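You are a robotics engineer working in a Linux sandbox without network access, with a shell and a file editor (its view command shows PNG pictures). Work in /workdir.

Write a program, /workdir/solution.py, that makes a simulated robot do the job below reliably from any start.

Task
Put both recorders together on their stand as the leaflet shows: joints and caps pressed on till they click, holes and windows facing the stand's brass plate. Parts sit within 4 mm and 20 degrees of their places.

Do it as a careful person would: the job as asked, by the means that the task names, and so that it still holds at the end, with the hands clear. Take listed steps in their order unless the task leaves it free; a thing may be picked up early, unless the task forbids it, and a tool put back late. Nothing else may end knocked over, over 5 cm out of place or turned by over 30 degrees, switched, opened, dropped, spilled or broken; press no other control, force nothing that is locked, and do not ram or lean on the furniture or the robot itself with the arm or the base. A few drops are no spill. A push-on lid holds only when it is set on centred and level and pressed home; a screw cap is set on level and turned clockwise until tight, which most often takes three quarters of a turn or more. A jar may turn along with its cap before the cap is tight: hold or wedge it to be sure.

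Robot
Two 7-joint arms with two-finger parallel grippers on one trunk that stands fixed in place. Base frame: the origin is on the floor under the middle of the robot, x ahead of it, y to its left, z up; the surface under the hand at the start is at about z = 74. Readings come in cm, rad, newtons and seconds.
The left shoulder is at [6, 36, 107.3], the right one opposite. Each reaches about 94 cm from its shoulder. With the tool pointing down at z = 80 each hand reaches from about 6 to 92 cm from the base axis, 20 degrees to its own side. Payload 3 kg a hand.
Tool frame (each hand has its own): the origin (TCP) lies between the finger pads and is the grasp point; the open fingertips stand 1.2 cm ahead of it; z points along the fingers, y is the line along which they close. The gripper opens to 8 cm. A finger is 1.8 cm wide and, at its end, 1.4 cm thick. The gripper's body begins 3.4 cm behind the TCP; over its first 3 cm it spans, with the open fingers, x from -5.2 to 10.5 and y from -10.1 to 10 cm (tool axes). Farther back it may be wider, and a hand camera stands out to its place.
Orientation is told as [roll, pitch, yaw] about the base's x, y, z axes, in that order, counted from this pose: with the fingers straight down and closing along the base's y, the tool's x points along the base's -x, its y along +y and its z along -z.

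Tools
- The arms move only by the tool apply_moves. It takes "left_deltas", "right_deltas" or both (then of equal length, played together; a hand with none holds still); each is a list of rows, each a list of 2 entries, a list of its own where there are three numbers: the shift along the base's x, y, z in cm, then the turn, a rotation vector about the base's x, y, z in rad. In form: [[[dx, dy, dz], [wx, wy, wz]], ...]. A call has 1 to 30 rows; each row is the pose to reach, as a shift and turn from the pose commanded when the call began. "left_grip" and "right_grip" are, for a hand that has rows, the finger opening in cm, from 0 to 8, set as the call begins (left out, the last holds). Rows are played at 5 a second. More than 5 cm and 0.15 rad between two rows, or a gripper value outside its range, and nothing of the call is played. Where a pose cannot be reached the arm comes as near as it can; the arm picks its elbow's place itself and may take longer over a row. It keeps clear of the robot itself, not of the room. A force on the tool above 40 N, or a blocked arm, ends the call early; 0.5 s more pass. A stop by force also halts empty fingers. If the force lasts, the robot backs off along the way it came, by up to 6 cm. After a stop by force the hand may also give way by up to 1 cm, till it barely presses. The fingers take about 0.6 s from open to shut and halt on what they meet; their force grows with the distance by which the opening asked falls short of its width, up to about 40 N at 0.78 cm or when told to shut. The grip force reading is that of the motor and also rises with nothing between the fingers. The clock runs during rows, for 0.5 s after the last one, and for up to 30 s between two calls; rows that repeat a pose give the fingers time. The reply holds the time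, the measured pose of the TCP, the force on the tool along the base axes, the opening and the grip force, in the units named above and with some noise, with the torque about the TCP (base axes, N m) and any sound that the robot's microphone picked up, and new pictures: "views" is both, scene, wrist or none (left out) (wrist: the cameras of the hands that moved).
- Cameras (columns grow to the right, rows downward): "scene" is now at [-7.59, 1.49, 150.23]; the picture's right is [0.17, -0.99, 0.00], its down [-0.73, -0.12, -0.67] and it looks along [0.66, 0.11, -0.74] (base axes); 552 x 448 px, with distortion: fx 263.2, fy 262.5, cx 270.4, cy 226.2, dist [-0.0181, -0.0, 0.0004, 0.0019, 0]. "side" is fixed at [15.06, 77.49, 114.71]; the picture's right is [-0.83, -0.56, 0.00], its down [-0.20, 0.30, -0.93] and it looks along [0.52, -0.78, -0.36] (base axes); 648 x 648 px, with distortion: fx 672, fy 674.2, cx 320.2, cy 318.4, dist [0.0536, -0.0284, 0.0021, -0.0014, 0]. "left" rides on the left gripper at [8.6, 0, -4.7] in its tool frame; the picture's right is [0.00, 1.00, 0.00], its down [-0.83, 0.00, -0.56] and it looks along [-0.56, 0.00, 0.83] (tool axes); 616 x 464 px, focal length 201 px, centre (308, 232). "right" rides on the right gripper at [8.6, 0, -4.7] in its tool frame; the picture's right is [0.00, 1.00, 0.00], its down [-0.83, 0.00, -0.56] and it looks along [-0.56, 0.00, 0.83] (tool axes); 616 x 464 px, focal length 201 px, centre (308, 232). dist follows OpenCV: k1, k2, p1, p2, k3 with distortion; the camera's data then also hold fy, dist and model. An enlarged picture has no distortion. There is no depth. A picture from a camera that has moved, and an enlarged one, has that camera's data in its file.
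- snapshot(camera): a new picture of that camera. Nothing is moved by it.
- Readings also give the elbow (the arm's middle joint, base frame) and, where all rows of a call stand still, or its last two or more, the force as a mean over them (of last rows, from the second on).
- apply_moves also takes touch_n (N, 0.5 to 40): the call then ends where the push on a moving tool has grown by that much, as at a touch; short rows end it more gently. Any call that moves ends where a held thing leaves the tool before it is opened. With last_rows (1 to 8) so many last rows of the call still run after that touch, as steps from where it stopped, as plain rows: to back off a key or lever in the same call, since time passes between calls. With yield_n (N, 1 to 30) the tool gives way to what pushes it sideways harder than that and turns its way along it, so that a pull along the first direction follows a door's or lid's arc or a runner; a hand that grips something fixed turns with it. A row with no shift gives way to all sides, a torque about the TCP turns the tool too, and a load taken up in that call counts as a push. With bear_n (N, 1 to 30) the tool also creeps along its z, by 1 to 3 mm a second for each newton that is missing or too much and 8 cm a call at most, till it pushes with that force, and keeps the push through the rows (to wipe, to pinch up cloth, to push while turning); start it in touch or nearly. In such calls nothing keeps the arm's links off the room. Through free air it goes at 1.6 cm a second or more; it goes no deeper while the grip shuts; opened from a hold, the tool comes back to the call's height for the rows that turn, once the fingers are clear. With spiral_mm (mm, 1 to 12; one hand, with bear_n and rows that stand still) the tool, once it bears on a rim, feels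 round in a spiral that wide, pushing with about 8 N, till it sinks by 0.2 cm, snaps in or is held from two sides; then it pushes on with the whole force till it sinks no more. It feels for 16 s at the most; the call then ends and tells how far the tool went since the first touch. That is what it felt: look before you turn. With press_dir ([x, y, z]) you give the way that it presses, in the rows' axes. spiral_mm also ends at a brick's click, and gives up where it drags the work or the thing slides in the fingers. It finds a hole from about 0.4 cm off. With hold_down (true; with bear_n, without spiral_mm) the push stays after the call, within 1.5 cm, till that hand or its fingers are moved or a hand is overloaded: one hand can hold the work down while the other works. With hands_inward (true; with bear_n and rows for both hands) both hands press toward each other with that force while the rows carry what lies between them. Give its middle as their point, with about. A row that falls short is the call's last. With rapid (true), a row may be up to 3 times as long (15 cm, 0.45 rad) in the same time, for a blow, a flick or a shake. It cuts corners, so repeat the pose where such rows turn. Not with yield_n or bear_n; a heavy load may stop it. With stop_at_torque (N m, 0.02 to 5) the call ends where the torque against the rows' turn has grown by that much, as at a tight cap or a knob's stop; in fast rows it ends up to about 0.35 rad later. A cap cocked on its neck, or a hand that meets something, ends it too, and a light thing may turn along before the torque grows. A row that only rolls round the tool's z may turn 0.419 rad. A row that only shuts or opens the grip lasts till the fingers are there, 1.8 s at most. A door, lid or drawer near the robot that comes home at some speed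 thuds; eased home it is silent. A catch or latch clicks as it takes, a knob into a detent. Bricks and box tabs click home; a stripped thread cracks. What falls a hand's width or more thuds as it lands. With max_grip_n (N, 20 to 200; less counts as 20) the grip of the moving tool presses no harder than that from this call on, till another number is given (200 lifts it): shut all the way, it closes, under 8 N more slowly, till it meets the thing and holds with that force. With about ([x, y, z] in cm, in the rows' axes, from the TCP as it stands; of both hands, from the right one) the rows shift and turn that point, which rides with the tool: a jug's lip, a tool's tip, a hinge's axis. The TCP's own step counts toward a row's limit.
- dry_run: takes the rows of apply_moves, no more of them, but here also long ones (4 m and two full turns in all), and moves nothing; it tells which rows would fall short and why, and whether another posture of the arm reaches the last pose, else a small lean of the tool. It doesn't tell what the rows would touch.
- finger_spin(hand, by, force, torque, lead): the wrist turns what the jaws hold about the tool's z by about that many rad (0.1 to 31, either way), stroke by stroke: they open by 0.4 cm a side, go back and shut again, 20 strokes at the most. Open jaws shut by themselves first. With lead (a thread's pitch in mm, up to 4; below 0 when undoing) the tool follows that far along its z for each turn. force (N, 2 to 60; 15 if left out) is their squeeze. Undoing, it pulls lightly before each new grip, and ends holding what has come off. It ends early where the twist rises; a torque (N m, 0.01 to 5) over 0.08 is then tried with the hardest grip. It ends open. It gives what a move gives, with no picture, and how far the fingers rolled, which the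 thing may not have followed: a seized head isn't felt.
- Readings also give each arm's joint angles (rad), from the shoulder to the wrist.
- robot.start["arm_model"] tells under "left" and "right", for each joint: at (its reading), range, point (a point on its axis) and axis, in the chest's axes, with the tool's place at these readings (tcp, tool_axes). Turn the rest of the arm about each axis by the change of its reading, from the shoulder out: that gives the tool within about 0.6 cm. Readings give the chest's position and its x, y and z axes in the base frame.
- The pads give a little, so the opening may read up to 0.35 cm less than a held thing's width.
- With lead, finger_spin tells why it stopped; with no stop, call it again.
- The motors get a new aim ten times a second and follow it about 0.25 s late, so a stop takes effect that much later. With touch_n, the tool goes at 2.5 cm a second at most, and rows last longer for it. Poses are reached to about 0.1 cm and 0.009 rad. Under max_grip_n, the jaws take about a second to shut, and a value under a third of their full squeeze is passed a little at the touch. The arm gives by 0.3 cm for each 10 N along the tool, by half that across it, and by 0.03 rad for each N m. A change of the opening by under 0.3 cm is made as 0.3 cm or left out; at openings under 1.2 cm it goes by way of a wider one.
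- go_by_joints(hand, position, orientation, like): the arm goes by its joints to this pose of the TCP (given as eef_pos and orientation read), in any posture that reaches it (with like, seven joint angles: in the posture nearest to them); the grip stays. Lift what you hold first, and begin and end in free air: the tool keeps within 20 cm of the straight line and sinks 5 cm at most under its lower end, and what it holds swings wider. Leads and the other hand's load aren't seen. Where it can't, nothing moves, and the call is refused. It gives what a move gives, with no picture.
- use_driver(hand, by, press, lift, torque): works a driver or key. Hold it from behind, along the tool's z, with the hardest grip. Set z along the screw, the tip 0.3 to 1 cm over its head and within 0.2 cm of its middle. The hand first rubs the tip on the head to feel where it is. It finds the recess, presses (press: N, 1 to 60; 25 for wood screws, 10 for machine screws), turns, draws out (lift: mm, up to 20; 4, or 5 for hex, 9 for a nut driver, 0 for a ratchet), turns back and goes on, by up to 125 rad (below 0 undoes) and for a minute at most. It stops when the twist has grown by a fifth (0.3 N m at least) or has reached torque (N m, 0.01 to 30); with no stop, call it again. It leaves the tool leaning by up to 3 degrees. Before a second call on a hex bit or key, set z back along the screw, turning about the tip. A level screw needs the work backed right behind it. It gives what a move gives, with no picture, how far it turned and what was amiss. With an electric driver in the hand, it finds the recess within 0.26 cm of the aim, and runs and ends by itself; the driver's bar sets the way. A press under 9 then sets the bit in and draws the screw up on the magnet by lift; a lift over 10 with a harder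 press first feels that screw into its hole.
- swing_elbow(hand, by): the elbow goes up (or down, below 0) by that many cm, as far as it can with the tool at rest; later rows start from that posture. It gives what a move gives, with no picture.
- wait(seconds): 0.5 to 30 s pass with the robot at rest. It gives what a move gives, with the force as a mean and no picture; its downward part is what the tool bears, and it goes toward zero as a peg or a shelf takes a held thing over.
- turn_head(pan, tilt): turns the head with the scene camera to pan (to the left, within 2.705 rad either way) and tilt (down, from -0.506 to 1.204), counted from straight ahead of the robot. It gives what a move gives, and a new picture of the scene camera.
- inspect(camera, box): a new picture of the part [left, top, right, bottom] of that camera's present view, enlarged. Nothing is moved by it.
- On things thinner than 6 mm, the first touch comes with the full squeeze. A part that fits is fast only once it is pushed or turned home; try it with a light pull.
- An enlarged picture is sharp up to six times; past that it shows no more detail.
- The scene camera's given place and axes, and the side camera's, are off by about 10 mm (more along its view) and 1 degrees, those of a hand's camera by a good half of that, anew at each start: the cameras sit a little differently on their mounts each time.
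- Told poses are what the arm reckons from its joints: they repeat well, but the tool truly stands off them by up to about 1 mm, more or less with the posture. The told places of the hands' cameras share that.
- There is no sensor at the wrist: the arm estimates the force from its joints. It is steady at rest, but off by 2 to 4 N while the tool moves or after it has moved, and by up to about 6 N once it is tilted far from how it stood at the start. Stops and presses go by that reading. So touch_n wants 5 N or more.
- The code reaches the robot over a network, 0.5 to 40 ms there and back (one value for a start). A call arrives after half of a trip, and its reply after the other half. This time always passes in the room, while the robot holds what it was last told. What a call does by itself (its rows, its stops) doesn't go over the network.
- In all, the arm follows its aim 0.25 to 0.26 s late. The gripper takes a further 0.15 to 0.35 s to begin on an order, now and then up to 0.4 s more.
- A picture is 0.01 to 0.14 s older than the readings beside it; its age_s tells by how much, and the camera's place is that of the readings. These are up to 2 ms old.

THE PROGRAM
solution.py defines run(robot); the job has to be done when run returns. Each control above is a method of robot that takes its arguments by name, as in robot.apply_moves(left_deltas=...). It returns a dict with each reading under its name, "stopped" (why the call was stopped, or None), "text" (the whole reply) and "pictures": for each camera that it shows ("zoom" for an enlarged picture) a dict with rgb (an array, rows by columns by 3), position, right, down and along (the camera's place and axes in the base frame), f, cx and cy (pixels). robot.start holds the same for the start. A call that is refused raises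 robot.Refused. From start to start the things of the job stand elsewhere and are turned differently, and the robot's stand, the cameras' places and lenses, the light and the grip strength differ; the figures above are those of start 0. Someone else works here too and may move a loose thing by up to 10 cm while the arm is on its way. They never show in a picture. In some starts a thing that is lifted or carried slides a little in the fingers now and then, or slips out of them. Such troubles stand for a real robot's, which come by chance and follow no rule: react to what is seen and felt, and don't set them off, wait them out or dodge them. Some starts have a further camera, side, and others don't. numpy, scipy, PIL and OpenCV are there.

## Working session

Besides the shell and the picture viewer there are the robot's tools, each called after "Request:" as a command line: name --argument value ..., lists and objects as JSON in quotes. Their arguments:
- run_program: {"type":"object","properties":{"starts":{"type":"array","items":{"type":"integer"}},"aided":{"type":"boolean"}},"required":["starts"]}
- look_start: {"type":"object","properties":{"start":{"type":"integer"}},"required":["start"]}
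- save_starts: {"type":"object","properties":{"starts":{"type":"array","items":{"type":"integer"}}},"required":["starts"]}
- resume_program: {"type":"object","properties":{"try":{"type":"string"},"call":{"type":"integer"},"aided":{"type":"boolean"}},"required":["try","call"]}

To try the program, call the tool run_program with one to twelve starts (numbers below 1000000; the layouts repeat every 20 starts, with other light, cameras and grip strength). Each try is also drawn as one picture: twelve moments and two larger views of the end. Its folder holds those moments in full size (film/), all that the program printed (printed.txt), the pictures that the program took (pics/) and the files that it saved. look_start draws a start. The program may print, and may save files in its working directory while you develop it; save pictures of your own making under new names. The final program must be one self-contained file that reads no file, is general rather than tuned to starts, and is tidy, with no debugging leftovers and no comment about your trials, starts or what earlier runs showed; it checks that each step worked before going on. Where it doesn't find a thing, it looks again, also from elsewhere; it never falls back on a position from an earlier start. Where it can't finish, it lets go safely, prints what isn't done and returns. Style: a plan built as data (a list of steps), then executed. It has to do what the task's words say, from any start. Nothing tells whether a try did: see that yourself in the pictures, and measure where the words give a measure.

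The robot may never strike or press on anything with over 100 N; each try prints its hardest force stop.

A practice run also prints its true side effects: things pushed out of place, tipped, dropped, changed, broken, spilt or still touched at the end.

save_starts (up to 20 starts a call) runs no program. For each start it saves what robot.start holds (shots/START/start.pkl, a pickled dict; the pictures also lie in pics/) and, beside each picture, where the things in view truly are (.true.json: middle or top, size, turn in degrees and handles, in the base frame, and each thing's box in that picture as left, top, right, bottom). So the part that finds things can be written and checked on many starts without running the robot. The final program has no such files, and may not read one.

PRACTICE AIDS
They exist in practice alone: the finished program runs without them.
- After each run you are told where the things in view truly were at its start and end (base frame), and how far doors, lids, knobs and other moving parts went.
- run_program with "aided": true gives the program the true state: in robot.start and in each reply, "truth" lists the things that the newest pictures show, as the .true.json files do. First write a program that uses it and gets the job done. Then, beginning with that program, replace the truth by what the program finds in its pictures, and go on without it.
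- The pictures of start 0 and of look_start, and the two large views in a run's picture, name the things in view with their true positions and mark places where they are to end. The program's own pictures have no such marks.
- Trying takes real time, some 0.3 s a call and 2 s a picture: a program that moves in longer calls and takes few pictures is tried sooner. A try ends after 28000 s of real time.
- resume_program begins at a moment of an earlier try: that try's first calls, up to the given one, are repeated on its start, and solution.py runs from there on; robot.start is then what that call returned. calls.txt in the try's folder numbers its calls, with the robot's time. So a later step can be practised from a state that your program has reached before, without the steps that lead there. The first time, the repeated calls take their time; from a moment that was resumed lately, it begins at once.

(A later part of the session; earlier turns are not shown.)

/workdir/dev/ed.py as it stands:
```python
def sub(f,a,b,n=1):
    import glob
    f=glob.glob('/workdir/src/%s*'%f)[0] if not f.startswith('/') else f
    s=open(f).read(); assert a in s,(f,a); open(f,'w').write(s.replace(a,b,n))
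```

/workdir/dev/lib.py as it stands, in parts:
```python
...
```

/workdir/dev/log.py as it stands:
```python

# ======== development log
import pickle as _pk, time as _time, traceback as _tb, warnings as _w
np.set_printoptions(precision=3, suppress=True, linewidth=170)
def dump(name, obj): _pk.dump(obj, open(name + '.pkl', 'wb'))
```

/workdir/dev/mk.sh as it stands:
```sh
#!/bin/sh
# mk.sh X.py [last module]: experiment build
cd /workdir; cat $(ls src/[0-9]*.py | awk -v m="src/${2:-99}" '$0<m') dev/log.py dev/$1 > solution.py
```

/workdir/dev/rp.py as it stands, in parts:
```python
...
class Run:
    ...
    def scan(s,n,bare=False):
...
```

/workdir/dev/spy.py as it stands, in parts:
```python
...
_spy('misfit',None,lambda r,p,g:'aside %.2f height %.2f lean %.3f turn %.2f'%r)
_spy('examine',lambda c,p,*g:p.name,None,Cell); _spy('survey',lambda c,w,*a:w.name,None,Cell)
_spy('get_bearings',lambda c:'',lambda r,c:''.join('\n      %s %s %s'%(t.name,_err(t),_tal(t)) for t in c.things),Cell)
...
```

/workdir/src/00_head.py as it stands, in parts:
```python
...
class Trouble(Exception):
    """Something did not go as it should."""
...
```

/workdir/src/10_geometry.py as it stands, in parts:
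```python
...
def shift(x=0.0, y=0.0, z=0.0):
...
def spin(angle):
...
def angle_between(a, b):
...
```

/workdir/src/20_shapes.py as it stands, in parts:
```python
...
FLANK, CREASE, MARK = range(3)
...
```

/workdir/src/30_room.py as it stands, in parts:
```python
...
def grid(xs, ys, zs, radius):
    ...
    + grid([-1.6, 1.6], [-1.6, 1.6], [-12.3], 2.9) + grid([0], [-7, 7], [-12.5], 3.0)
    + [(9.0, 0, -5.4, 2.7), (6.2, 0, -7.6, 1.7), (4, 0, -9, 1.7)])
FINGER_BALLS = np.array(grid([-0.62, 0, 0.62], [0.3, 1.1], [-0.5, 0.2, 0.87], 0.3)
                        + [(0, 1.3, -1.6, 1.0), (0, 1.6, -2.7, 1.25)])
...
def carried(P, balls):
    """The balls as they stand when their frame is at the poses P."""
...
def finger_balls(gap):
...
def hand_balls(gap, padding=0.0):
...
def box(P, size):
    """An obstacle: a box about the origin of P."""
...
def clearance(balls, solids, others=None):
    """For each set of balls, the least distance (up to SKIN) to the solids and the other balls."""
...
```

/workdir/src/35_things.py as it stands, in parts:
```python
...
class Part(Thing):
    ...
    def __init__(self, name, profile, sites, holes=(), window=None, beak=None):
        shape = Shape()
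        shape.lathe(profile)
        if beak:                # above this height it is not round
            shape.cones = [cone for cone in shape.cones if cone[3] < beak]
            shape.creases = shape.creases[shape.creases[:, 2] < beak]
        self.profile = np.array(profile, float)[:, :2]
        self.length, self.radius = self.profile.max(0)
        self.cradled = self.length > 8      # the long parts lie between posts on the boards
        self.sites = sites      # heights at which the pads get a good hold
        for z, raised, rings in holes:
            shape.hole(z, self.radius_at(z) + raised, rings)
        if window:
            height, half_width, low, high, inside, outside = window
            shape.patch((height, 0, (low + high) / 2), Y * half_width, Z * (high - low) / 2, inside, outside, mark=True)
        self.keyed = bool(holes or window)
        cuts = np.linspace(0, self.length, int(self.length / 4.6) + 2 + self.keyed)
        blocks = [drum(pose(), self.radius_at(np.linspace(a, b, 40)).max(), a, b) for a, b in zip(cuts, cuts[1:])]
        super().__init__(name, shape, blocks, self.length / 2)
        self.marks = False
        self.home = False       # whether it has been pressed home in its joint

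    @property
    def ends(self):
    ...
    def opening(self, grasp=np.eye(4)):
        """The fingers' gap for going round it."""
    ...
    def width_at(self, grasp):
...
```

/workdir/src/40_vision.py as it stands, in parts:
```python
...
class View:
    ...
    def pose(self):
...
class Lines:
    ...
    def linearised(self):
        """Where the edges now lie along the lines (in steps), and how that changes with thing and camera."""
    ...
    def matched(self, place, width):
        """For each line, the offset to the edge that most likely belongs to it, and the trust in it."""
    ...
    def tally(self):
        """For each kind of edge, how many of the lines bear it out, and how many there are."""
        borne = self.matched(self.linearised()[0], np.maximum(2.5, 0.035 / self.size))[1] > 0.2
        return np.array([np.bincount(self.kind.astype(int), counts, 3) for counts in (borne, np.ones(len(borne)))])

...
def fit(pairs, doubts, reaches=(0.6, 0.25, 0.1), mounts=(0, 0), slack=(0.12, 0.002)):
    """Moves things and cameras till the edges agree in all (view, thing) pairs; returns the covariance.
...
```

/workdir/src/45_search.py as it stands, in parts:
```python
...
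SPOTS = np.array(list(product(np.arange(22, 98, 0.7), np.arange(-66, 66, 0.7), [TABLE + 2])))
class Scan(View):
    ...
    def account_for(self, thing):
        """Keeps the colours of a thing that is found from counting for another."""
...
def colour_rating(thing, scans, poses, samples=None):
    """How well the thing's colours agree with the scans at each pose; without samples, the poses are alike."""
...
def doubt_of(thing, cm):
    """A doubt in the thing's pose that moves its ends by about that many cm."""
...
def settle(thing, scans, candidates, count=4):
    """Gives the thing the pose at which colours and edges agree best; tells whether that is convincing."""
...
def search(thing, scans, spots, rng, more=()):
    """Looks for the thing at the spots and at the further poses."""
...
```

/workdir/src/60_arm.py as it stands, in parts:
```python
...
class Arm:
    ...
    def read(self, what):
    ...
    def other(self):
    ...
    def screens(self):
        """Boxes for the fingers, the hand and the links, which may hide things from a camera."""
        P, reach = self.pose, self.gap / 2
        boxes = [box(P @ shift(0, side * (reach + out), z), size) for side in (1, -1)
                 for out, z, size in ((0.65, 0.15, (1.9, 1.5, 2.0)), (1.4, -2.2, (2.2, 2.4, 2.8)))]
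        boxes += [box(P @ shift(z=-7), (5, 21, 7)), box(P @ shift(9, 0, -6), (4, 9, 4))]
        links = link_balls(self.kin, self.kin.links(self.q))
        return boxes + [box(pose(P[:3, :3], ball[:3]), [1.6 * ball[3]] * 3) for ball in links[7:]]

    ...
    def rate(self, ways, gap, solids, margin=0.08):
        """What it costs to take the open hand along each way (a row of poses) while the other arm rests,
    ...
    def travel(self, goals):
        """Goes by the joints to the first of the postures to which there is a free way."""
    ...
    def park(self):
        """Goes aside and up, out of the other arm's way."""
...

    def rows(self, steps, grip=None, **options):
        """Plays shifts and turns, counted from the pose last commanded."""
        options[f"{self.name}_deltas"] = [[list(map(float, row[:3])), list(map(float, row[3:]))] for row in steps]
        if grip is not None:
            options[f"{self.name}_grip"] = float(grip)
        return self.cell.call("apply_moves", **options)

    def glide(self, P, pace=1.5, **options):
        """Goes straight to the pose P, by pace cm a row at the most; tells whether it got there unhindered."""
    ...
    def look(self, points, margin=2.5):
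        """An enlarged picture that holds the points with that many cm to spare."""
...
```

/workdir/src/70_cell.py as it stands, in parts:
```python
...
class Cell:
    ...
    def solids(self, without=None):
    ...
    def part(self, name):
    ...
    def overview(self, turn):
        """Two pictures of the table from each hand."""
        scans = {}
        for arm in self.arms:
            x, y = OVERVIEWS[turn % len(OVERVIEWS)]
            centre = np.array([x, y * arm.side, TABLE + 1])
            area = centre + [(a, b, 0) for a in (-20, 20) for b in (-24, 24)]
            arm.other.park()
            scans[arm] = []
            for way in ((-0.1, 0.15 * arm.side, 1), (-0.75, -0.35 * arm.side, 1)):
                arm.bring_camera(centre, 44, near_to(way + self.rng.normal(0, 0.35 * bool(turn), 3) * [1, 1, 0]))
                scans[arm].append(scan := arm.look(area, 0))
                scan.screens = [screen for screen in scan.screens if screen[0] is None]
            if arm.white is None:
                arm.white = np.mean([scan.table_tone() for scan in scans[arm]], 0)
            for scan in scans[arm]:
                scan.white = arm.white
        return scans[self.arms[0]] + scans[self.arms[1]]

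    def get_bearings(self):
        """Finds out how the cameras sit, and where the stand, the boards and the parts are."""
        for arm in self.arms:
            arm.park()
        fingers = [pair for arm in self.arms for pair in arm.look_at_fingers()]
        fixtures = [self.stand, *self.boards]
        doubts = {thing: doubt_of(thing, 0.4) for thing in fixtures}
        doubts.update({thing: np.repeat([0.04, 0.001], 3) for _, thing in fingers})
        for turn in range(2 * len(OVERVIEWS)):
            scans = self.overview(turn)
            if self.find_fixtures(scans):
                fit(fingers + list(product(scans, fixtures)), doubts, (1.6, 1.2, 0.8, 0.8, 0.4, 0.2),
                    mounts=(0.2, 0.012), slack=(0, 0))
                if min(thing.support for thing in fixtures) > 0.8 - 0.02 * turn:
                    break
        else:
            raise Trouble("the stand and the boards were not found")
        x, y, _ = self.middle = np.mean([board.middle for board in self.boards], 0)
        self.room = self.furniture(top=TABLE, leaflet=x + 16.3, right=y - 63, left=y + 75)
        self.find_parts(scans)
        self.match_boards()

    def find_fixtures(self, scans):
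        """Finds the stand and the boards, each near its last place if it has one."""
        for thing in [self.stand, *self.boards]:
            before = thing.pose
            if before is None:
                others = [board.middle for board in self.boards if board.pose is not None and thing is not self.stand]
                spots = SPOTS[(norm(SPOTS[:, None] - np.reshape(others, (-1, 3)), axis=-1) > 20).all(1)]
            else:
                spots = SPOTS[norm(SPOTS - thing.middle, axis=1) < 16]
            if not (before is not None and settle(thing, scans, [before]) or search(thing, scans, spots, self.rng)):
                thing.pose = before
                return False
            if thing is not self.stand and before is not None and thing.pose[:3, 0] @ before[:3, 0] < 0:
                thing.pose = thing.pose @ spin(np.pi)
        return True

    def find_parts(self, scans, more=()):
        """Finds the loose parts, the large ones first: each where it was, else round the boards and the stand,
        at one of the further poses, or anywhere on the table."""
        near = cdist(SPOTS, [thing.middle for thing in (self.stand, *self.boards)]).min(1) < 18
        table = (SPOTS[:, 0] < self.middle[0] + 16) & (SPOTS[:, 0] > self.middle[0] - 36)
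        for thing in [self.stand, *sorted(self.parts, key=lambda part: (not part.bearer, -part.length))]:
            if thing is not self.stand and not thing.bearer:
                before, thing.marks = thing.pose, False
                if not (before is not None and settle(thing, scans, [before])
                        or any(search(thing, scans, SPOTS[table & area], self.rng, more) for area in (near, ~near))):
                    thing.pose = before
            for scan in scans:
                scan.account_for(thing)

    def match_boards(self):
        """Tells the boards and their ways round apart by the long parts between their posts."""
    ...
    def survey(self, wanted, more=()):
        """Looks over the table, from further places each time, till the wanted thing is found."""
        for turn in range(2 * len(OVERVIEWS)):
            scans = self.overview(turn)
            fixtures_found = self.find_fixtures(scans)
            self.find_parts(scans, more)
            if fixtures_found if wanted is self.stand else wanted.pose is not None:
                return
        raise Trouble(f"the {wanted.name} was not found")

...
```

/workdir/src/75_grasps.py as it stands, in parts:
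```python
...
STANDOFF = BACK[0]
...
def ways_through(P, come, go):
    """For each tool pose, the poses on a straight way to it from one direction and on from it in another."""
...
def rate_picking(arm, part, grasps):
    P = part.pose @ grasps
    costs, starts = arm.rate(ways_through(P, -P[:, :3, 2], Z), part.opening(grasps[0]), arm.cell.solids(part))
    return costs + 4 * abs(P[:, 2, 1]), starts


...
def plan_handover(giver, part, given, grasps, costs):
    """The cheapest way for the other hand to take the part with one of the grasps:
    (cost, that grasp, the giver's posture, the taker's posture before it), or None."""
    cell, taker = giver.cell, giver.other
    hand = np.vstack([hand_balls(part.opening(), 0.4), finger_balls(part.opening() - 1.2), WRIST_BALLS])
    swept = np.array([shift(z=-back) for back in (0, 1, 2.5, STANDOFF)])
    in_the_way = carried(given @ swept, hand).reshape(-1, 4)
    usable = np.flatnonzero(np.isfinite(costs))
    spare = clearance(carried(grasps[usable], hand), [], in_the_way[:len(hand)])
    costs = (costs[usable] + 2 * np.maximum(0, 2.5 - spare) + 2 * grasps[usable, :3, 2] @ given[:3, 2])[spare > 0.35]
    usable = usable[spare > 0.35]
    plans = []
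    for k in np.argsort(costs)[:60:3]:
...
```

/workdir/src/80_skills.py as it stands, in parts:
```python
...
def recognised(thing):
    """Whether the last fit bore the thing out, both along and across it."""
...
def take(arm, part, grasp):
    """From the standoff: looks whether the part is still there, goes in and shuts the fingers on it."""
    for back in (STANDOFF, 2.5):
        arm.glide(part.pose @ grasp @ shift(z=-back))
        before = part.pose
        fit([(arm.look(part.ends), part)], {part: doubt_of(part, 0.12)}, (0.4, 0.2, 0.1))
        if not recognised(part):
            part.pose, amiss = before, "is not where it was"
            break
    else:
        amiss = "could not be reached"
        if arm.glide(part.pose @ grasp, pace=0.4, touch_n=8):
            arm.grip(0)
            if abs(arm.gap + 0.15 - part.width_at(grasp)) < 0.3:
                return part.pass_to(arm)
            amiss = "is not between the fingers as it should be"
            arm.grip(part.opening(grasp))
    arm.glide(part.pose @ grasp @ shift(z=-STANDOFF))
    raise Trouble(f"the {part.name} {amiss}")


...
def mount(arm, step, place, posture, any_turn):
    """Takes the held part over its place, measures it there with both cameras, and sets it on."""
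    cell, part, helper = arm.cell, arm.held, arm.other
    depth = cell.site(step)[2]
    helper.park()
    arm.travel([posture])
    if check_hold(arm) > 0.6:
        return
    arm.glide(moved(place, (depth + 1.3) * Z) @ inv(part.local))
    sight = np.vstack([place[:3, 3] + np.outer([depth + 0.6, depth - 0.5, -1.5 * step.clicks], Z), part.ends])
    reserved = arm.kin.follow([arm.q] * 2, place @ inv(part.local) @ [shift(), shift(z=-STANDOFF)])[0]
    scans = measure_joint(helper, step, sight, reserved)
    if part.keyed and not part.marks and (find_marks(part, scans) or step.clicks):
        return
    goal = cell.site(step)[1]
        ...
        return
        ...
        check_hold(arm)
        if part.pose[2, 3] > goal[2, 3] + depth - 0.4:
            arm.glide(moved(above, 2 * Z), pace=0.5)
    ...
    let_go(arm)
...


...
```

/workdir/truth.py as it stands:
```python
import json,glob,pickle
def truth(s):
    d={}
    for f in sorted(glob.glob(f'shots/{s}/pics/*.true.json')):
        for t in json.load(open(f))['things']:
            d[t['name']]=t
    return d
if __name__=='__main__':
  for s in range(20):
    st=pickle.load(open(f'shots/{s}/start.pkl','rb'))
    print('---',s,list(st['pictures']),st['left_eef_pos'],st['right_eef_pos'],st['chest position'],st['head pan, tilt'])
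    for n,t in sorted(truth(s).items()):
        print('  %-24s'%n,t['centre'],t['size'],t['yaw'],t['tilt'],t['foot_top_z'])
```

```bash
cd /workdir/dev; python3 - <<'E'
from ed import sub
sub('30',"""    + [(9.0, 0, -5.4, 2.7), (6.2, 0, -7.6, 1.7), (4, 0, -9, 1.7)])""",
"""    + grid([-4.2], [-0.6, 0.6], [-5.5, -7.4], 1.6) + [(9.0, 0, -5.4, 2.7), (6.2, 0, -7.6, 1.7), (4, 0, -9, 1.7)])""")
sub('40',"""        borne = self.matched(self.linearised()[0], np.maximum(2.5, 0.035 / self.size))[1] > 0.2
""","""        trust = self.matched(self.linearised()[0], np.maximum(2.5, 0.035 / self.size))[1]
        borne = trust > np.where(self.kind == FLANK, 0.14, 0.2)     # glossy flanks mirror their surroundings
""")
sub('60',"""        boxes += [box(P @ shift(z=-7), (5, 21, 7)), box(P @ shift(9, 0, -6), (4, 9, 4))]
""","""        boxes += [box(P @ shift(z=-7), (5, 21, 7)), box(P @ shift(-3.7, 0, -6.4), (3.2, 3.2, 4)),
                  box(P @ shift(9, 0, -6), (4, 9, 4))]
""")
sub('60',"""    def rows(self, steps""","""    def make_way(self):
        \"\"\"Parks, and checks from there that the stand is where it was.\"\"\"
        self.park()
        self.cell.watch_stand(self)

    def rows(self, steps""")
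sub('35',"""        self.home = False       # whether it has been pressed home in its joint
""","""        self.home = False       # whether it has been pressed home in its joint
        self.misses = []        # tool poses at which the fingers failed to take it
""")
sub('70',"""                scan.screens = [screen for screen in scan.screens if screen[0] is None]
""","""                scan.screens = [(None, solid) for owner, solid in scan.screens if not owner or owner.bearer in self.arms]
""")
sub('70',"""            if self.find_fixtures(scans):
""","""            if all(self.find_fixture(thing, scans) for thing in fixtures):
""")
s=open('/workdir/src/70_cell.py').read()
a=s.index('    def find_fixtures'); b=s.index('    def find_parts')
s=s[:a]+'''    def find_fixture(self, thing, scans):
        """Finds the stand or a board, near its last place if it has one; tells whether it did."""
        before = thing.pose
        if before is None:
            others = [board.middle for board in self.boards if board.pose is not None and thing is not self.stand]
            spots = SPOTS[(norm(SPOTS[:, None] - np.reshape(others, (-1, 3)), axis=-1) > 20).all(1)]
        else:
            spots = SPOTS[norm(SPOTS - thing.middle, axis=1) < 16]
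        found = before is not None and settle(thing, scans, [before]) or search(thing, scans, spots, self.rng)
        if not found:
            thing.pose = before
        elif thing is not self.stand and before is not None and thing.pose[:3, 0] @ before[:3, 0] < 0:
            thing.pose = thing.pose @ spin(np.pi)
        return found

    def watch_stand(self, arm):
        before = self.stand.pose
        self.find_fixture(self.stand, [arm.look(self.stand.middle, 20)])
        change = inv(before) @ self.stand.pose
        if change[0, 0] > 0 and norm(change[:2, 3]) + 5 * abs(change[1, 0]) > 0.8:
            raise Trouble("the stand has been moved")
        self.stand.pose = before

'''+s[b:]
open('/workdir/src/70_cell.py','w').write(s)
sub('70',"""            for scan in scans:
                scan.account_for(thing)

    def match""","""            for scan in scans if thing.bearer not in self.arms else ():
                scan.account_for(thing)

    def match""")
sub('70',"""            fixtures_found = self.find_fixtures(scans)
            self.find_parts(scans, more)
            if fixtures_found if wanted is self.stand else wanted.pose is not None:
""","""            found = [thing for thing in (self.stand, *self.boards) if self.find_fixture(thing, scans)]
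            self.find_parts(scans, more)
            if wanted in found or wanted in self.parts and wanted.pose is not None:
""")
sub('70',"""        arm.other.park()
        heading""","""        arm.other.make_way()
        heading""")
sub('75',"""    costs, starts = arm.rate(ways_through(P, -P[:, :3, 2], Z), part.opening(grasps[0]), arm.cell.solids(part))
    return costs + 4 * abs(P[:, 2, 1]), starts
""","""    solids = arm.cell.solids(part)
    costs, starts = arm.rate(ways_through(P, -P[:, :3, 2], Z), part.opening(grasps[0]), solids)
    free = np.flatnonzero(np.isfinite(costs))
    shut = np.reshape([carried(P[k], finger_balls(part.width_at(grasps[k]))) for k in free], (-1, 2 * len(FINGER_BALLS), 4))
    spare = clearance(shut, solids)
    costs[free] += np.where(spare > 0.05, 8 * np.maximum(0, 0.3 - spare), np.inf)
    for miss in part.misses:
        costs += 6 * np.exp(-norm(P[:, :3, 3] - miss[:3, 3], axis=1) ** 2 - (3 * angle_between(P[:, :3, 2], miss[:3, 2])) ** 2)
    return costs + 4 * abs(P[:, 2, 1]), starts
""")
sub('75',"hand_balls(part.opening(), 0.4), finger_balls","hand_balls(part.opening(), 0.5), finger_balls")
sub('80',"""        before = part.pose
        fit([(arm.look(part.ends), part)], {part: doubt_of(part, 0.12)}, (0.4, 0.2, 0.1))
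        if not recognised(part):
            part.pose, amiss = before, "is not where it was"
            break
""","""        scan, before = arm.look(part.ends), part.pose
        fit([(scan, part)], {part: doubt_of(part, 0.12)}, (0.4, 0.2, 0.1))
        if not recognised(part):
            part.pose, amiss = before, "is not where it was"
            if colour_rating(part, [scan], before[None])[0] < 0.75:
                break
""")
sub('80',"""    arm.glide(part.pose @ grasp @ shift(z=-STANDOFF))
    raise""","""    part.misses.append(part.pose @ grasp)
    arm.glide(part.pose @ grasp @ shift(z=-STANDOFF))
    raise""")
sub('80',"arm.other.park()","arm.other.make_way()",9)
sub('80',"""    helper.park()
    arm.travel([posture])
""","""    helper.make_way()
    arm.travel([posture])
    cell.watch_stand(helper)
""")
sub('80',"""        if part.pose[2, 3] > goal[2, 3] + depth - 0.4:""","""        if not -0.5 < part.pose[2, 3] - goal[2, 3] < depth - 0.4:""")
E
cat fake.py; grep -n "park()" ../src/*.py
```

```text
"""planning only: kinematic fake robot, truth in place of vision"""
from sv import *
import lib
sys.path.insert(0,'/workdir'); import os; os.chdir('/workdir')
from truth import truth
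class Fake:
    class Refused(Exception): pass
    def __init__(s,n):
        s.start=pickle.load(open(f'/workdir/shots/{n}/start.pkl','rb')); s.r={k:v for k,v in s.start.items() if k!='pictures'}; s.n=0; s.worst=9
    def set(s,h,P,q): s.r=dict(s.r); s.r[h+'_eef_pos']=P[:3,3].tolist(); s.r[h+'_orientation']=to_angles(P); s.r[h+'_joint angles']=list(q); s.n+=1; return s.r
    def go_by_joints(s,hand,position,orientation,like): return s.set(hand,from_angles(position,orientation),like)
    def apply_moves(s,**k):
        arm=[a for a in s.cell.arms if a.name+'_deltas' in k][0]; d=k[arm.name+'_deltas'][-1]; P=arm.pose; P=pose(twist([0,0,0,*d[1]])[:3,:3]@P[:3,:3],P[:3,3]+d[0])
        q,ok=arm.kin.follow(arm.q,P)
        if not ok[0]: print('   glide fails')
        r=s.set(arm.name,P,q[0])
        if arm.name+'_grip' in k:
            g=k[arm.name+'_grip']
            if g==0: p=min((p for p in s.cell.parts if p.bearer is not s.cell.stand),key=lambda p:norm(p.middle-P[:3,3])-.5*p.length*(norm(np.cross(p.pose[:3,2],p.middle-P[:3,3]))<1)); g=p.width_at(inv(p.pose)@P)-.15
            r[arm.name+'_finger_gap']=g
        return r
LOG=[]
def nofit(pairs,doubts,*a,**k):
    for t in doubts: t.tally=np.full((2,3),50.)
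    return np.eye(12)*1e-8
def nopress(arm,seat,step,*a): arm.glide(seat); return step.clicks
lib.fit=nofit; lib.press=nopress; Arm.look=lambda a,*b,**k:type('S',(),dict(pose=a.pose@a.mount))()
def noexamine(c,part,*goal): part.marks=part.keyed; return [1]
Cell.examine=noexamine
def gdesc(g): return 'z%.1f t%.0f a%.0f s%.1f'%(g[2,3],np.degrees(np.arcsin(-np.clip(g[2,2],-1,1))),np.degrees(np.arctan2(-g[1,2],-g[0,2])),np.hypot(*g[:2,3]))+(' ENDS' if held_by_ends(g) else '')
def spy(name,f):
    o=getattr(lib,name)
    def w(*a): LOG.append(f(*a)); return o(*a)
    setattr(lib,name,w)
spy('take',lambda a,p,g:'take %s %s'%(a.name[0],gdesc(g))); spy('set_down',lambda a:'SETDOWN'); spy('mount',lambda a,st,pl,po,t:'mount'+'*'*(t and a.held.keyed))
def setup(n,rng=None):
    c=Cell(Fake(n)); c.robot.cell=c; tr=truth(n)
    for th in c.things: th.pose=true_pose(th,tr[NAMES[th.name]])
    x,y,_=c.middle=np.mean([b.middle for b in c.boards],0); c.room=c.furniture(74,x+16.3,y-63,y+75)
    for a in c.arms: a.park()
    if rng: c.parts[3].pose=c.parts[3].pose@spin(rng.uniform(0,7))
    return c
if __name__=='__main__':
  for n in map(int,sys.argv[1:]):
    c=setup(n%20,np.random.default_rng(n)); print('layout',n)
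    for st,part in zip(PLAN,c.parts):
      LOG.clear(); t0=time.time()
      try: lib.carry_out(c,st)
      except Trouble as e: print('  !!',e); part.bearer=None; part.pose=c.site(st)[1]; part.pass_to(c.stand)
      if len(LOG)>2 or time.time()-t0>5: print('  %-10s'%part.name,', '.join(LOG),' t %.1f'%(time.time()-t0),flush=True)
    print('  calls',c.robot.n)
../src/60_arm.py:144:        self.park()
../src/70_cell.py:66:            arm.other.park()
../src/70_cell.py:81:            arm.park()
../src/80_skills.py:68:    taker.park()
../src/90_plan.py:37:            arm.park()
```

```bash
cd /workdir; grep -n "make_way\|watch_stand\|misses\|find_fixture" src/*.py; cd dev; grep -q "Cell.watch_stand" fake.py || sed -i 's/^Cell.examine=noexamine/Cell.examine=noexamine; Cell.watch_stand=lambda c,a:None/' fake.py; (OMP_NUM_THREADS=1 timeout 560 python3 f4.py 0 1 2 3 4 5 6 7 8 9 > /tmp/f1.txt 2>&1 & OMP_NUM_THREADS=1 timeout 560 python3 f4.py 10 11 12 13 14 15 16 17 18 19 > /tmp/f2.txt 2>&1; wait); cat /tmp/f1.txt /tmp/f2.txt | cut -c1-330
```

```text
src/35_things.py:70:        self.misses = []        # tool poses at which the fingers failed to take it
src/60_arm.py:142:    def make_way(self):
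src/60_arm.py:145:        self.cell.watch_stand(self)
src/70_cell.py:88:            if all(self.find_fixture(thing, scans) for thing in fixtures):
src/70_cell.py:100:    def find_fixture(self, thing, scans):
src/70_cell.py:115:    def watch_stand(self, arm):
src/70_cell.py:117:        self.find_fixture(self.stand, [arm.look(self.stand.middle, 20)])
src/70_cell.py:154:            found = [thing for thing in (self.stand, *self.boards) if self.find_fixture(thing, scans)]
src/70_cell.py:172:        arm.other.make_way()
src/75_grasps.py:56:    for miss in part.misses:
src/80_skills.py:40:    part.misses.append(part.pose @ grasp)
src/80_skills.py:58:    arm.other.make_way()
src/80_skills.py:82:    arm.other.make_way()
src/80_skills.py:116:    arm.other.make_way()
src/80_skills.py:172:    helper.make_way()
src/80_skills.py:174:    cell.watch_stand(helper)
layout 0 [63.  9.] yaw -55 calls 187 t 20
layout 1 [74.  4.] yaw 33 calls 236 t 30
layout 2 [77. -1.] yaw -16 calls 204 t 20
layout 3 [60.  5.] yaw 0 calls 216 t 22  READY SETD brown foot ['take l z4.7 t-15 a-34 s0.4', 'SETDOWN']
layout 4 [69.  1.] yaw 122 calls 281 t 34
layout 5 [75.  1.] yaw -14 calls 205 t 23
layout 6 [ 59. -10.] yaw -23 calls 181 t 18
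layout 7 [61.  8.] yaw 6 calls 201 t 23
layout 8 [69.  5.] yaw -81 calls 174 t 18
layout 9 [68.  0.] yaw -19 calls 200 t 23
layout 10 [75. -5.] yaw -128 calls 203 t 18  READY SETD cream cap ['take r z-0.0 t-45 a-0 s0.3', 'SETDOWN']   brown foot take l, SETDOWN, take l, mount t 2.8
layout 11 [69. -5.] yaw -40 calls 193 t 19   brown foot take l, SETDOWN, take r, mount t 3.2
layout 12 [ 75. -10.] yaw 19 calls 205 t 22
layout 13 [74.  3.] yaw 114 calls 239 t 26
layout 14 [63.  8.] yaw -157 calls 178 t 18   brown foot take l, SETDOWN, take l, mount t 3.4
layout 15 [70. -7.] yaw 92 calls 239 t 29
layout 16 [66.  4.] yaw 4 calls 219 t 26
layout 17 [66.  2.] yaw -20 calls 214 t 24
layout 18 [66. -6.] yaw -155 calls 188 t 22
layout 19 [61. -1.] yaw 146 calls 196 t 24
```

```bash
cd /workdir; sed -i "s/^_spy('examine'/_spy('watch_stand',None,None,Cell)\n_spy('examine'/" dev/spy.py; sh dev/mk.sh spy.py; python3 -c "import ast;ast.parse(open('solution.py').read())"; wc -l solution.py
```

```text
2105 solution.py
```

Request:
run_program --starts '[115,116,117,118,119,112]' --aided true

```text
start 115: the program ran to its end; ended at 828 s after 600 calls; force stops 0; side effects: none; picture: runs/024_start115/film.png
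truly, at the start (base frame, cm): recorder stand middle [70.0, -7.2, 76.9], turned 92.0 degrees; cream body joint middle [68.8, -36.4, 76.4], turned -100.0 degrees; brown foot joint middle [70.6, 26.0, 77.5], turned -170.0 degrees; cream head joint middle [74.7, -26.3, 76.4], turned -100.0 degrees; cream mouthpiece cap middle [76.8, -30.4, 75.7], turned 171.0 degrees; brown body joint middle [69.0, 21.0, 76.6], turned -77.0 degrees; brown head joint middle [75.5, 13.2, 76.7], turned -77.0 degrees; brown mouthpiece cap middle [61.3, -21.6, 76.0], turned -161.0 degrees; descant parts board middle [70.2, 16.6, 75.3], turned -77.0 degrees; sopranino parts board middle [69.9, -30.5, 75.2], turned -100.0 degrees; yellow paint bottle middle [101.8, 31.3, 81.8], turned -82.0 degrees; blue paint bottle middle [103.0, 23.1, 81.8], turned -68.0 degrees; recorder leaflet middle [98.3, -8.6, 87.3], turned -92.0 degrees
truly, at the end (base frame, cm): recorder stand middle [69.9, -7.2, 76.9], turned 92.0 degrees; cream body joint middle [68.9, -2.2, 85.0], turned 92.0 degrees; brown foot joint middle [69.3, -12.2, 79.5], turned 91.0 degrees; cream head joint middle [68.9, -2.2, 96.6], turned 95.0 degrees; cream mouthpiece cap middle [68.9, -2.2, 100.2], turned -156.0 degrees; brown body joint middle [69.3, -12.2, 90.1], turned 95.0 degrees; brown head joint middle [69.4, -12.2, 103.2], turned 85.0 degrees; brown mouthpiece cap middle [69.4, -12.2, 107.9], turned -164.0 degrees; closet door middle [37.7, -76.6, 105.6], slid to 88.0 (shut 0.0, open 88.0)
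truly, parts that move: closet door slides from 0 (shut) to 880 (open) mm: 880 at the start, 880 to 880 on the way, 880 at the end
The cream body sits on the thin peg.
The cream head sits on the cream body.
cream cap: the cream cap is not where it was
The cream cap sits on the cream head.
The brown foot sits on the thick peg.
The brown body sits on the brown foot.
The brown head sits on the brown body.
The brown cap sits on the brown head.

start 116: the program ran to its end; ended at 702 s after 513 calls; force stops 0; side effects: none; picture: runs/024_start116/film.png
truly, at the start (base frame, cm): recorder stand middle [57.7, 2.8, 76.9], turned 4.0 degrees; cream body joint middle [64.4, -27.0, 76.4], turned -92.0 degrees; brown foot joint middle [62.9, 24.2, 77.5], turned 35.0 degrees; cream head joint middle [68.8, -16.2, 76.4], turned -92.0 degrees; cream mouthpiece cap middle [68.6, -12.0, 75.7], turned -54.0 degrees; brown body joint middle [66.9, 33.5, 76.6], turned -84.0 degrees; brown head joint middle [72.4, 25.0, 76.7], turned -84.0 degrees; brown mouthpiece cap middle [55.2, -17.5, 76.0], turned 178.0 degrees; sopranino parts board middle [64.7, -21.1, 75.2], turned -92.0 degrees; descant parts board middle [67.6, 29.0, 75.3], turned -84.0 degrees; recorder leaflet middle [92.8, 2.4, 87.3], turned -85.0 degrees
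truly, at the end (base frame, cm): recorder stand middle [57.7, 2.8, 76.9], turned 4.0 degrees; cream body joint middle [62.6, 3.9, 85.0], turned 4.0 degrees; brown foot joint middle [52.6, 3.2, 79.5], turned 6.0 degrees; cream head joint middle [62.6, 3.9, 96.6], turned 5.0 degrees; cream mouthpiece cap middle [62.6, 3.9, 100.2], turned 151.0 degrees; brown body joint middle [52.6, 3.2, 90.1], turned 4.0 degrees; brown head joint middle [52.7, 3.3, 103.2], turned 3.0 degrees; brown mouthpiece cap middle [52.7, 3.3, 107.9], turned -159.0 degrees; closet door middle [32.7, -66.6, 105.6], slid to 88.0 (shut 0.0, open 88.0)
truly, parts that move: closet door slides from 0 (shut) to 880 (open) mm: 880 at the start, 880 to 880 on the way, 880 at the end
The cream body sits on the thin peg.
The cream head sits on the cream body.
The cream cap sits on the cream head.
The brown foot sits on the thick peg.
The brown body sits on the brown foot.
The brown head sits on the brown body.
The brown cap sits on the brown head.

start 117: the program ran to its end; ended at 677 s after 518 calls; force stops 0; side effects: none; picture: runs/024_start117/film.png
truly, at the start (base frame, cm): recorder stand middle [64.8, 2.8, 76.9], turned -20.0 degrees; cream body joint middle [64.6, -27.6, 76.4], turned -90.0 degrees; brown foot joint middle [61.1, 37.6, 75.4], turned 27.0 degrees; cream head joint middle [68.6, -16.5, 76.4], turned -90.0 degrees; cream mouthpiece cap middle [50.6, -21.6, 75.1], turned 24.0 degrees; brown body joint middle [65.3, 29.1, 76.6], turned -78.0 degrees; brown head joint middle [71.8, 21.4, 76.7], turned -77.0 degrees; brown mouthpiece cap middle [73.5, -22.9, 76.0], turned 22.0 degrees; sopranino parts board middle [64.6, -21.6, 75.2], turned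 -90.0 degrees; descant parts board middle [66.6, 24.8, 75.3], turned -78.0 degrees
truly, at the end (base frame, cm): recorder stand middle [64.8, 2.8, 76.9], turned -20.0 degrees; cream body joint middle [69.8, 1.8, 85.0], turned -21.0 degrees; brown foot joint middle [60.4, 5.2, 79.5], turned -16.0 degrees; cream head joint middle [69.8, 1.8, 96.6], turned -20.0 degrees; cream mouthpiece cap middle [69.8, 1.8, 100.2], turned 0.0 degrees; brown body joint middle [60.4, 5.2, 90.1], turned -20.0 degrees; brown head joint middle [60.4, 5.3, 103.2], turned -21.0 degrees; brown mouthpiece cap middle [60.4, 5.4, 108.0], turned -170.0 degrees; closet door middle [32.7, -71.6, 105.6], slid to 88.0 (shut 0.0, open 88.0)
truly, parts that move: closet door slides from 0 (shut) to 880 (open) mm: 880 at the start, 880 to 880 on the way, 880 at the end
The cream body sits on the thin peg.
The cream head sits on the cream body.
The cream cap sits on the cream head.
brown foot: a move of the left arm was refused: it found no way there; nothing moved
The brown foot sits on the thick peg.
The brown body sits on the brown foot.
The brown head sits on the brown body.
The brown cap sits on the brown head.

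start 118: the program ran to its end; ended at 584 s after 431 calls; force stops 0; side effects: none; picture: runs/024_start118/film.png
truly, at the start (base frame, cm): recorder stand middle [63.7, -4.1, 76.9], turned -155.0 degrees; cream body joint middle [63.5, -37.3, 76.4], turned -88.0 degrees; brown foot joint middle [61.1, 10.1, 77.5], turned -119.0 degrees; cream head joint middle [67.1, -26.1, 76.4], turned -88.0 degrees; cream mouthpiece cap middle [51.5, -25.5, 75.5], turned 76.0 degrees; brown body joint middle [69.0, 23.5, 76.6], turned -87.0 degrees; brown head joint middle [74.2, 14.8, 76.7], turned -87.0 degrees; brown mouthpiece cap middle [59.8, -21.0, 75.8], turned 25.0 degrees; descant parts board middle [69.6, 19.0, 75.3], turned -87.0 degrees; sopranino parts board middle [63.3, -31.3, 75.2], turned -88.0 degrees; recorder leaflet middle [94.5, -9.1, 87.3], turned -89.0 degrees; blue paint bottle middle [98.0, 23.1, 81.8], turned -68.0 degrees; yellow paint bottle middle [96.8, 31.3, 81.8], turned -82.0 degrees
truly, at the end (base frame, cm): recorder stand middle [63.7, -4.1, 76.9], turned -155.0 degrees; cream body joint middle [59.5, -7.0, 85.0], turned -154.0 degrees; brown foot joint middle [68.5, -2.7, 79.5], turned -154.0 degrees; cream head joint middle [59.5, -7.0, 96.6], turned -157.0 degrees; cream mouthpiece cap middle [59.5, -7.0, 100.2], turned -130.0 degrees; brown body joint middle [68.6, -2.8, 90.1], turned -156.0 degrees; brown head joint middle [68.7, -2.9, 103.3], turned -156.0 degrees; brown mouthpiece cap middle [68.7, -2.9, 108.0], turned 76.0 degrees; closet door middle [32.7, -76.6, 105.6], slid to 88.0 (shut 0.0, open 88.0)
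truly, parts that move: closet door slides from 0 (shut) to 880 (open) mm: 880 at the start, 880 to 880 on the way, 880 at the end
The cream body sits on the thin peg.
The cream head sits on the cream body.
The cream cap sits on the cream head.
The brown foot sits on the thick peg.
The brown body sits on the brown foot.
The brown head sits on the brown body.
The brown cap sits on the brown head.

start 119: the program ran to its end; ended at 689 s after 518 calls; force stops 0; side effects: none; picture: runs/024_start119/film.png
truly, at the start (base frame, cm): recorder stand middle [59.9, -0.7, 76.9], turned 146.0 degrees; cream body joint middle [60.4, -32.5, 76.4], turned -80.0 degrees; brown foot joint middle [57.0, 22.1, 77.5], turned -130.0 degrees; cream head joint middle [62.5, -21.0, 76.4], turned -80.0 degrees; cream mouthpiece cap middle [47.6, -21.6, 75.7], turned 146.0 degrees; brown body joint middle [61.5, 28.2, 76.6], turned -78.0 degrees; brown head joint middle [67.9, 20.4, 76.7], turned -78.0 degrees; brown mouthpiece cap middle [55.1, -21.5, 76.0], turned 107.0 degrees; sopranino parts board middle [59.4, -26.7, 75.2], turned -80.0 degrees; descant parts board middle [62.8, 23.8, 75.3], turned -78.0 degrees; recorder leaflet middle [88.1, -1.4, 87.3], turned -88.0 degrees
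truly, at the end (base frame, cm): recorder stand middle [59.9, -0.7, 76.9], turned 146.0 degrees; cream body joint middle [55.3, 1.4, 85.0], turned 145.0 degrees; brown foot joint middle [63.6, -4.2, 79.5], turned 149.0 degrees; cream head joint middle [55.3, 1.5, 96.7], turned 144.0 degrees; cream mouthpiece cap middle [55.2, 1.5, 100.3], turned 40.0 degrees; brown body joint middle [63.6, -4.2, 90.1], turned 150.0 degrees; brown head joint middle [63.6, -4.2, 103.2], turned 148.0 degrees; brown mouthpiece cap middle [63.6, -4.2, 107.9], turned 175.0 degrees; closet door middle [27.7, -71.6, 105.6], slid to 88.0 (shut 0.0, open 88.0); sopranino parts board middle [59.4, -26.7, 75.2], turned -81.0 degrees
truly, parts that move: closet door slides from 0 (shut) to 880 (open) mm: 880 at the start, 880 to 880 on the way, 880 at the end
The cream body sits on the thin peg.
cream head: the cream head is not between the fingers as it should be
The cream head sits on the cream body.
cream cap: the cream cap slipped out of the fingers
The cream cap sits on the cream head.
The brown foot sits on the thick peg.
The brown body sits on the brown foot.
The brown head sits on the brown body.
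The brown cap sits on the brown head.

start 112: the program ran to its end; ended at 710 s after 502 calls; force stops 0; side effects: none; picture: runs/024_start112/film.png
truly, at the start (base frame, cm): recorder stand middle [66.8, -11.9, 76.9], turned 19.0 degrees; cream body joint middle [74.3, -40.4, 76.4], turned -87.0 degrees; brown foot joint middle [67.2, 7.4, 77.5], turned -89.0 degrees; cream head joint middle [77.7, -29.2, 76.4], turned -87.0 degrees; cream mouthpiece cap middle [60.7, -28.0, 75.1], turned 8.0 degrees; brown body joint middle [76.4, 20.1, 76.6], turned -90.0 degrees; brown head joint middle [81.1, 11.1, 76.7], turned -90.0 degrees; brown mouthpiece cap middle [85.7, -29.9, 75.8], turned -70.0 degrees; descant parts board middle [76.7, 15.5, 75.3], turned -90.0 degrees; sopranino parts board middle [74.1, -34.5, 75.2], turned -87.0 degrees
truly, at the end (base frame, cm): recorder stand middle [66.8, -11.9, 76.9], turned 19.0 degrees; cream body joint middle [71.2, -9.6, 85.0], turned 18.0 degrees; brown foot joint middle [61.7, -12.7, 79.5], turned 17.0 degrees; cream head joint middle [71.2, -9.6, 96.7], turned 19.0 degrees; cream mouthpiece cap middle [71.2, -9.6, 100.2], turned 172.0 degrees; brown body joint middle [61.8, -12.7, 90.1], turned 20.0 degrees; brown head joint middle [61.8, -12.6, 103.3], turned 19.0 degrees; brown mouthpiece cap middle [89.0, -23.7, 75.4], turned -14.0 degrees; closet door middle [42.7, -81.6, 105.6], slid to 88.0 (shut 0.0, open 88.0)
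truly, parts that move: closet door slides from 0 (shut) to 880 (open) mm: 880 at the start, 880 to 880 on the way, 880 at the end
The cream body sits on the thin peg.
The cream head sits on the cream body.
The cream cap sits on the cream head.
The brown foot sits on the thick peg.
The brown body sits on the brown foot.
The brown head sits on the brown body.
brown cap: the brown cap is not where it was
brown cap: the brown cap is not where it was
brown cap: the fingers cannot get at the brown cap
brown cap: the fingers cannot get at the brown cap
brown cap: the fingers cannot get at the brown cap
brown cap: the fingers cannot get at the brown cap
brown cap: the fingers cannot get at the brown cap
brown cap: the fingers cannot get at the brown cap
brown cap: the fingers cannot get at the brown cap
brown cap: the fingers cannot get at the brown cap
brown cap: the fingers cannot get at the brown cap
Stopped: the brown cap could not be put on the brown head. Not put on: brown cap.
```

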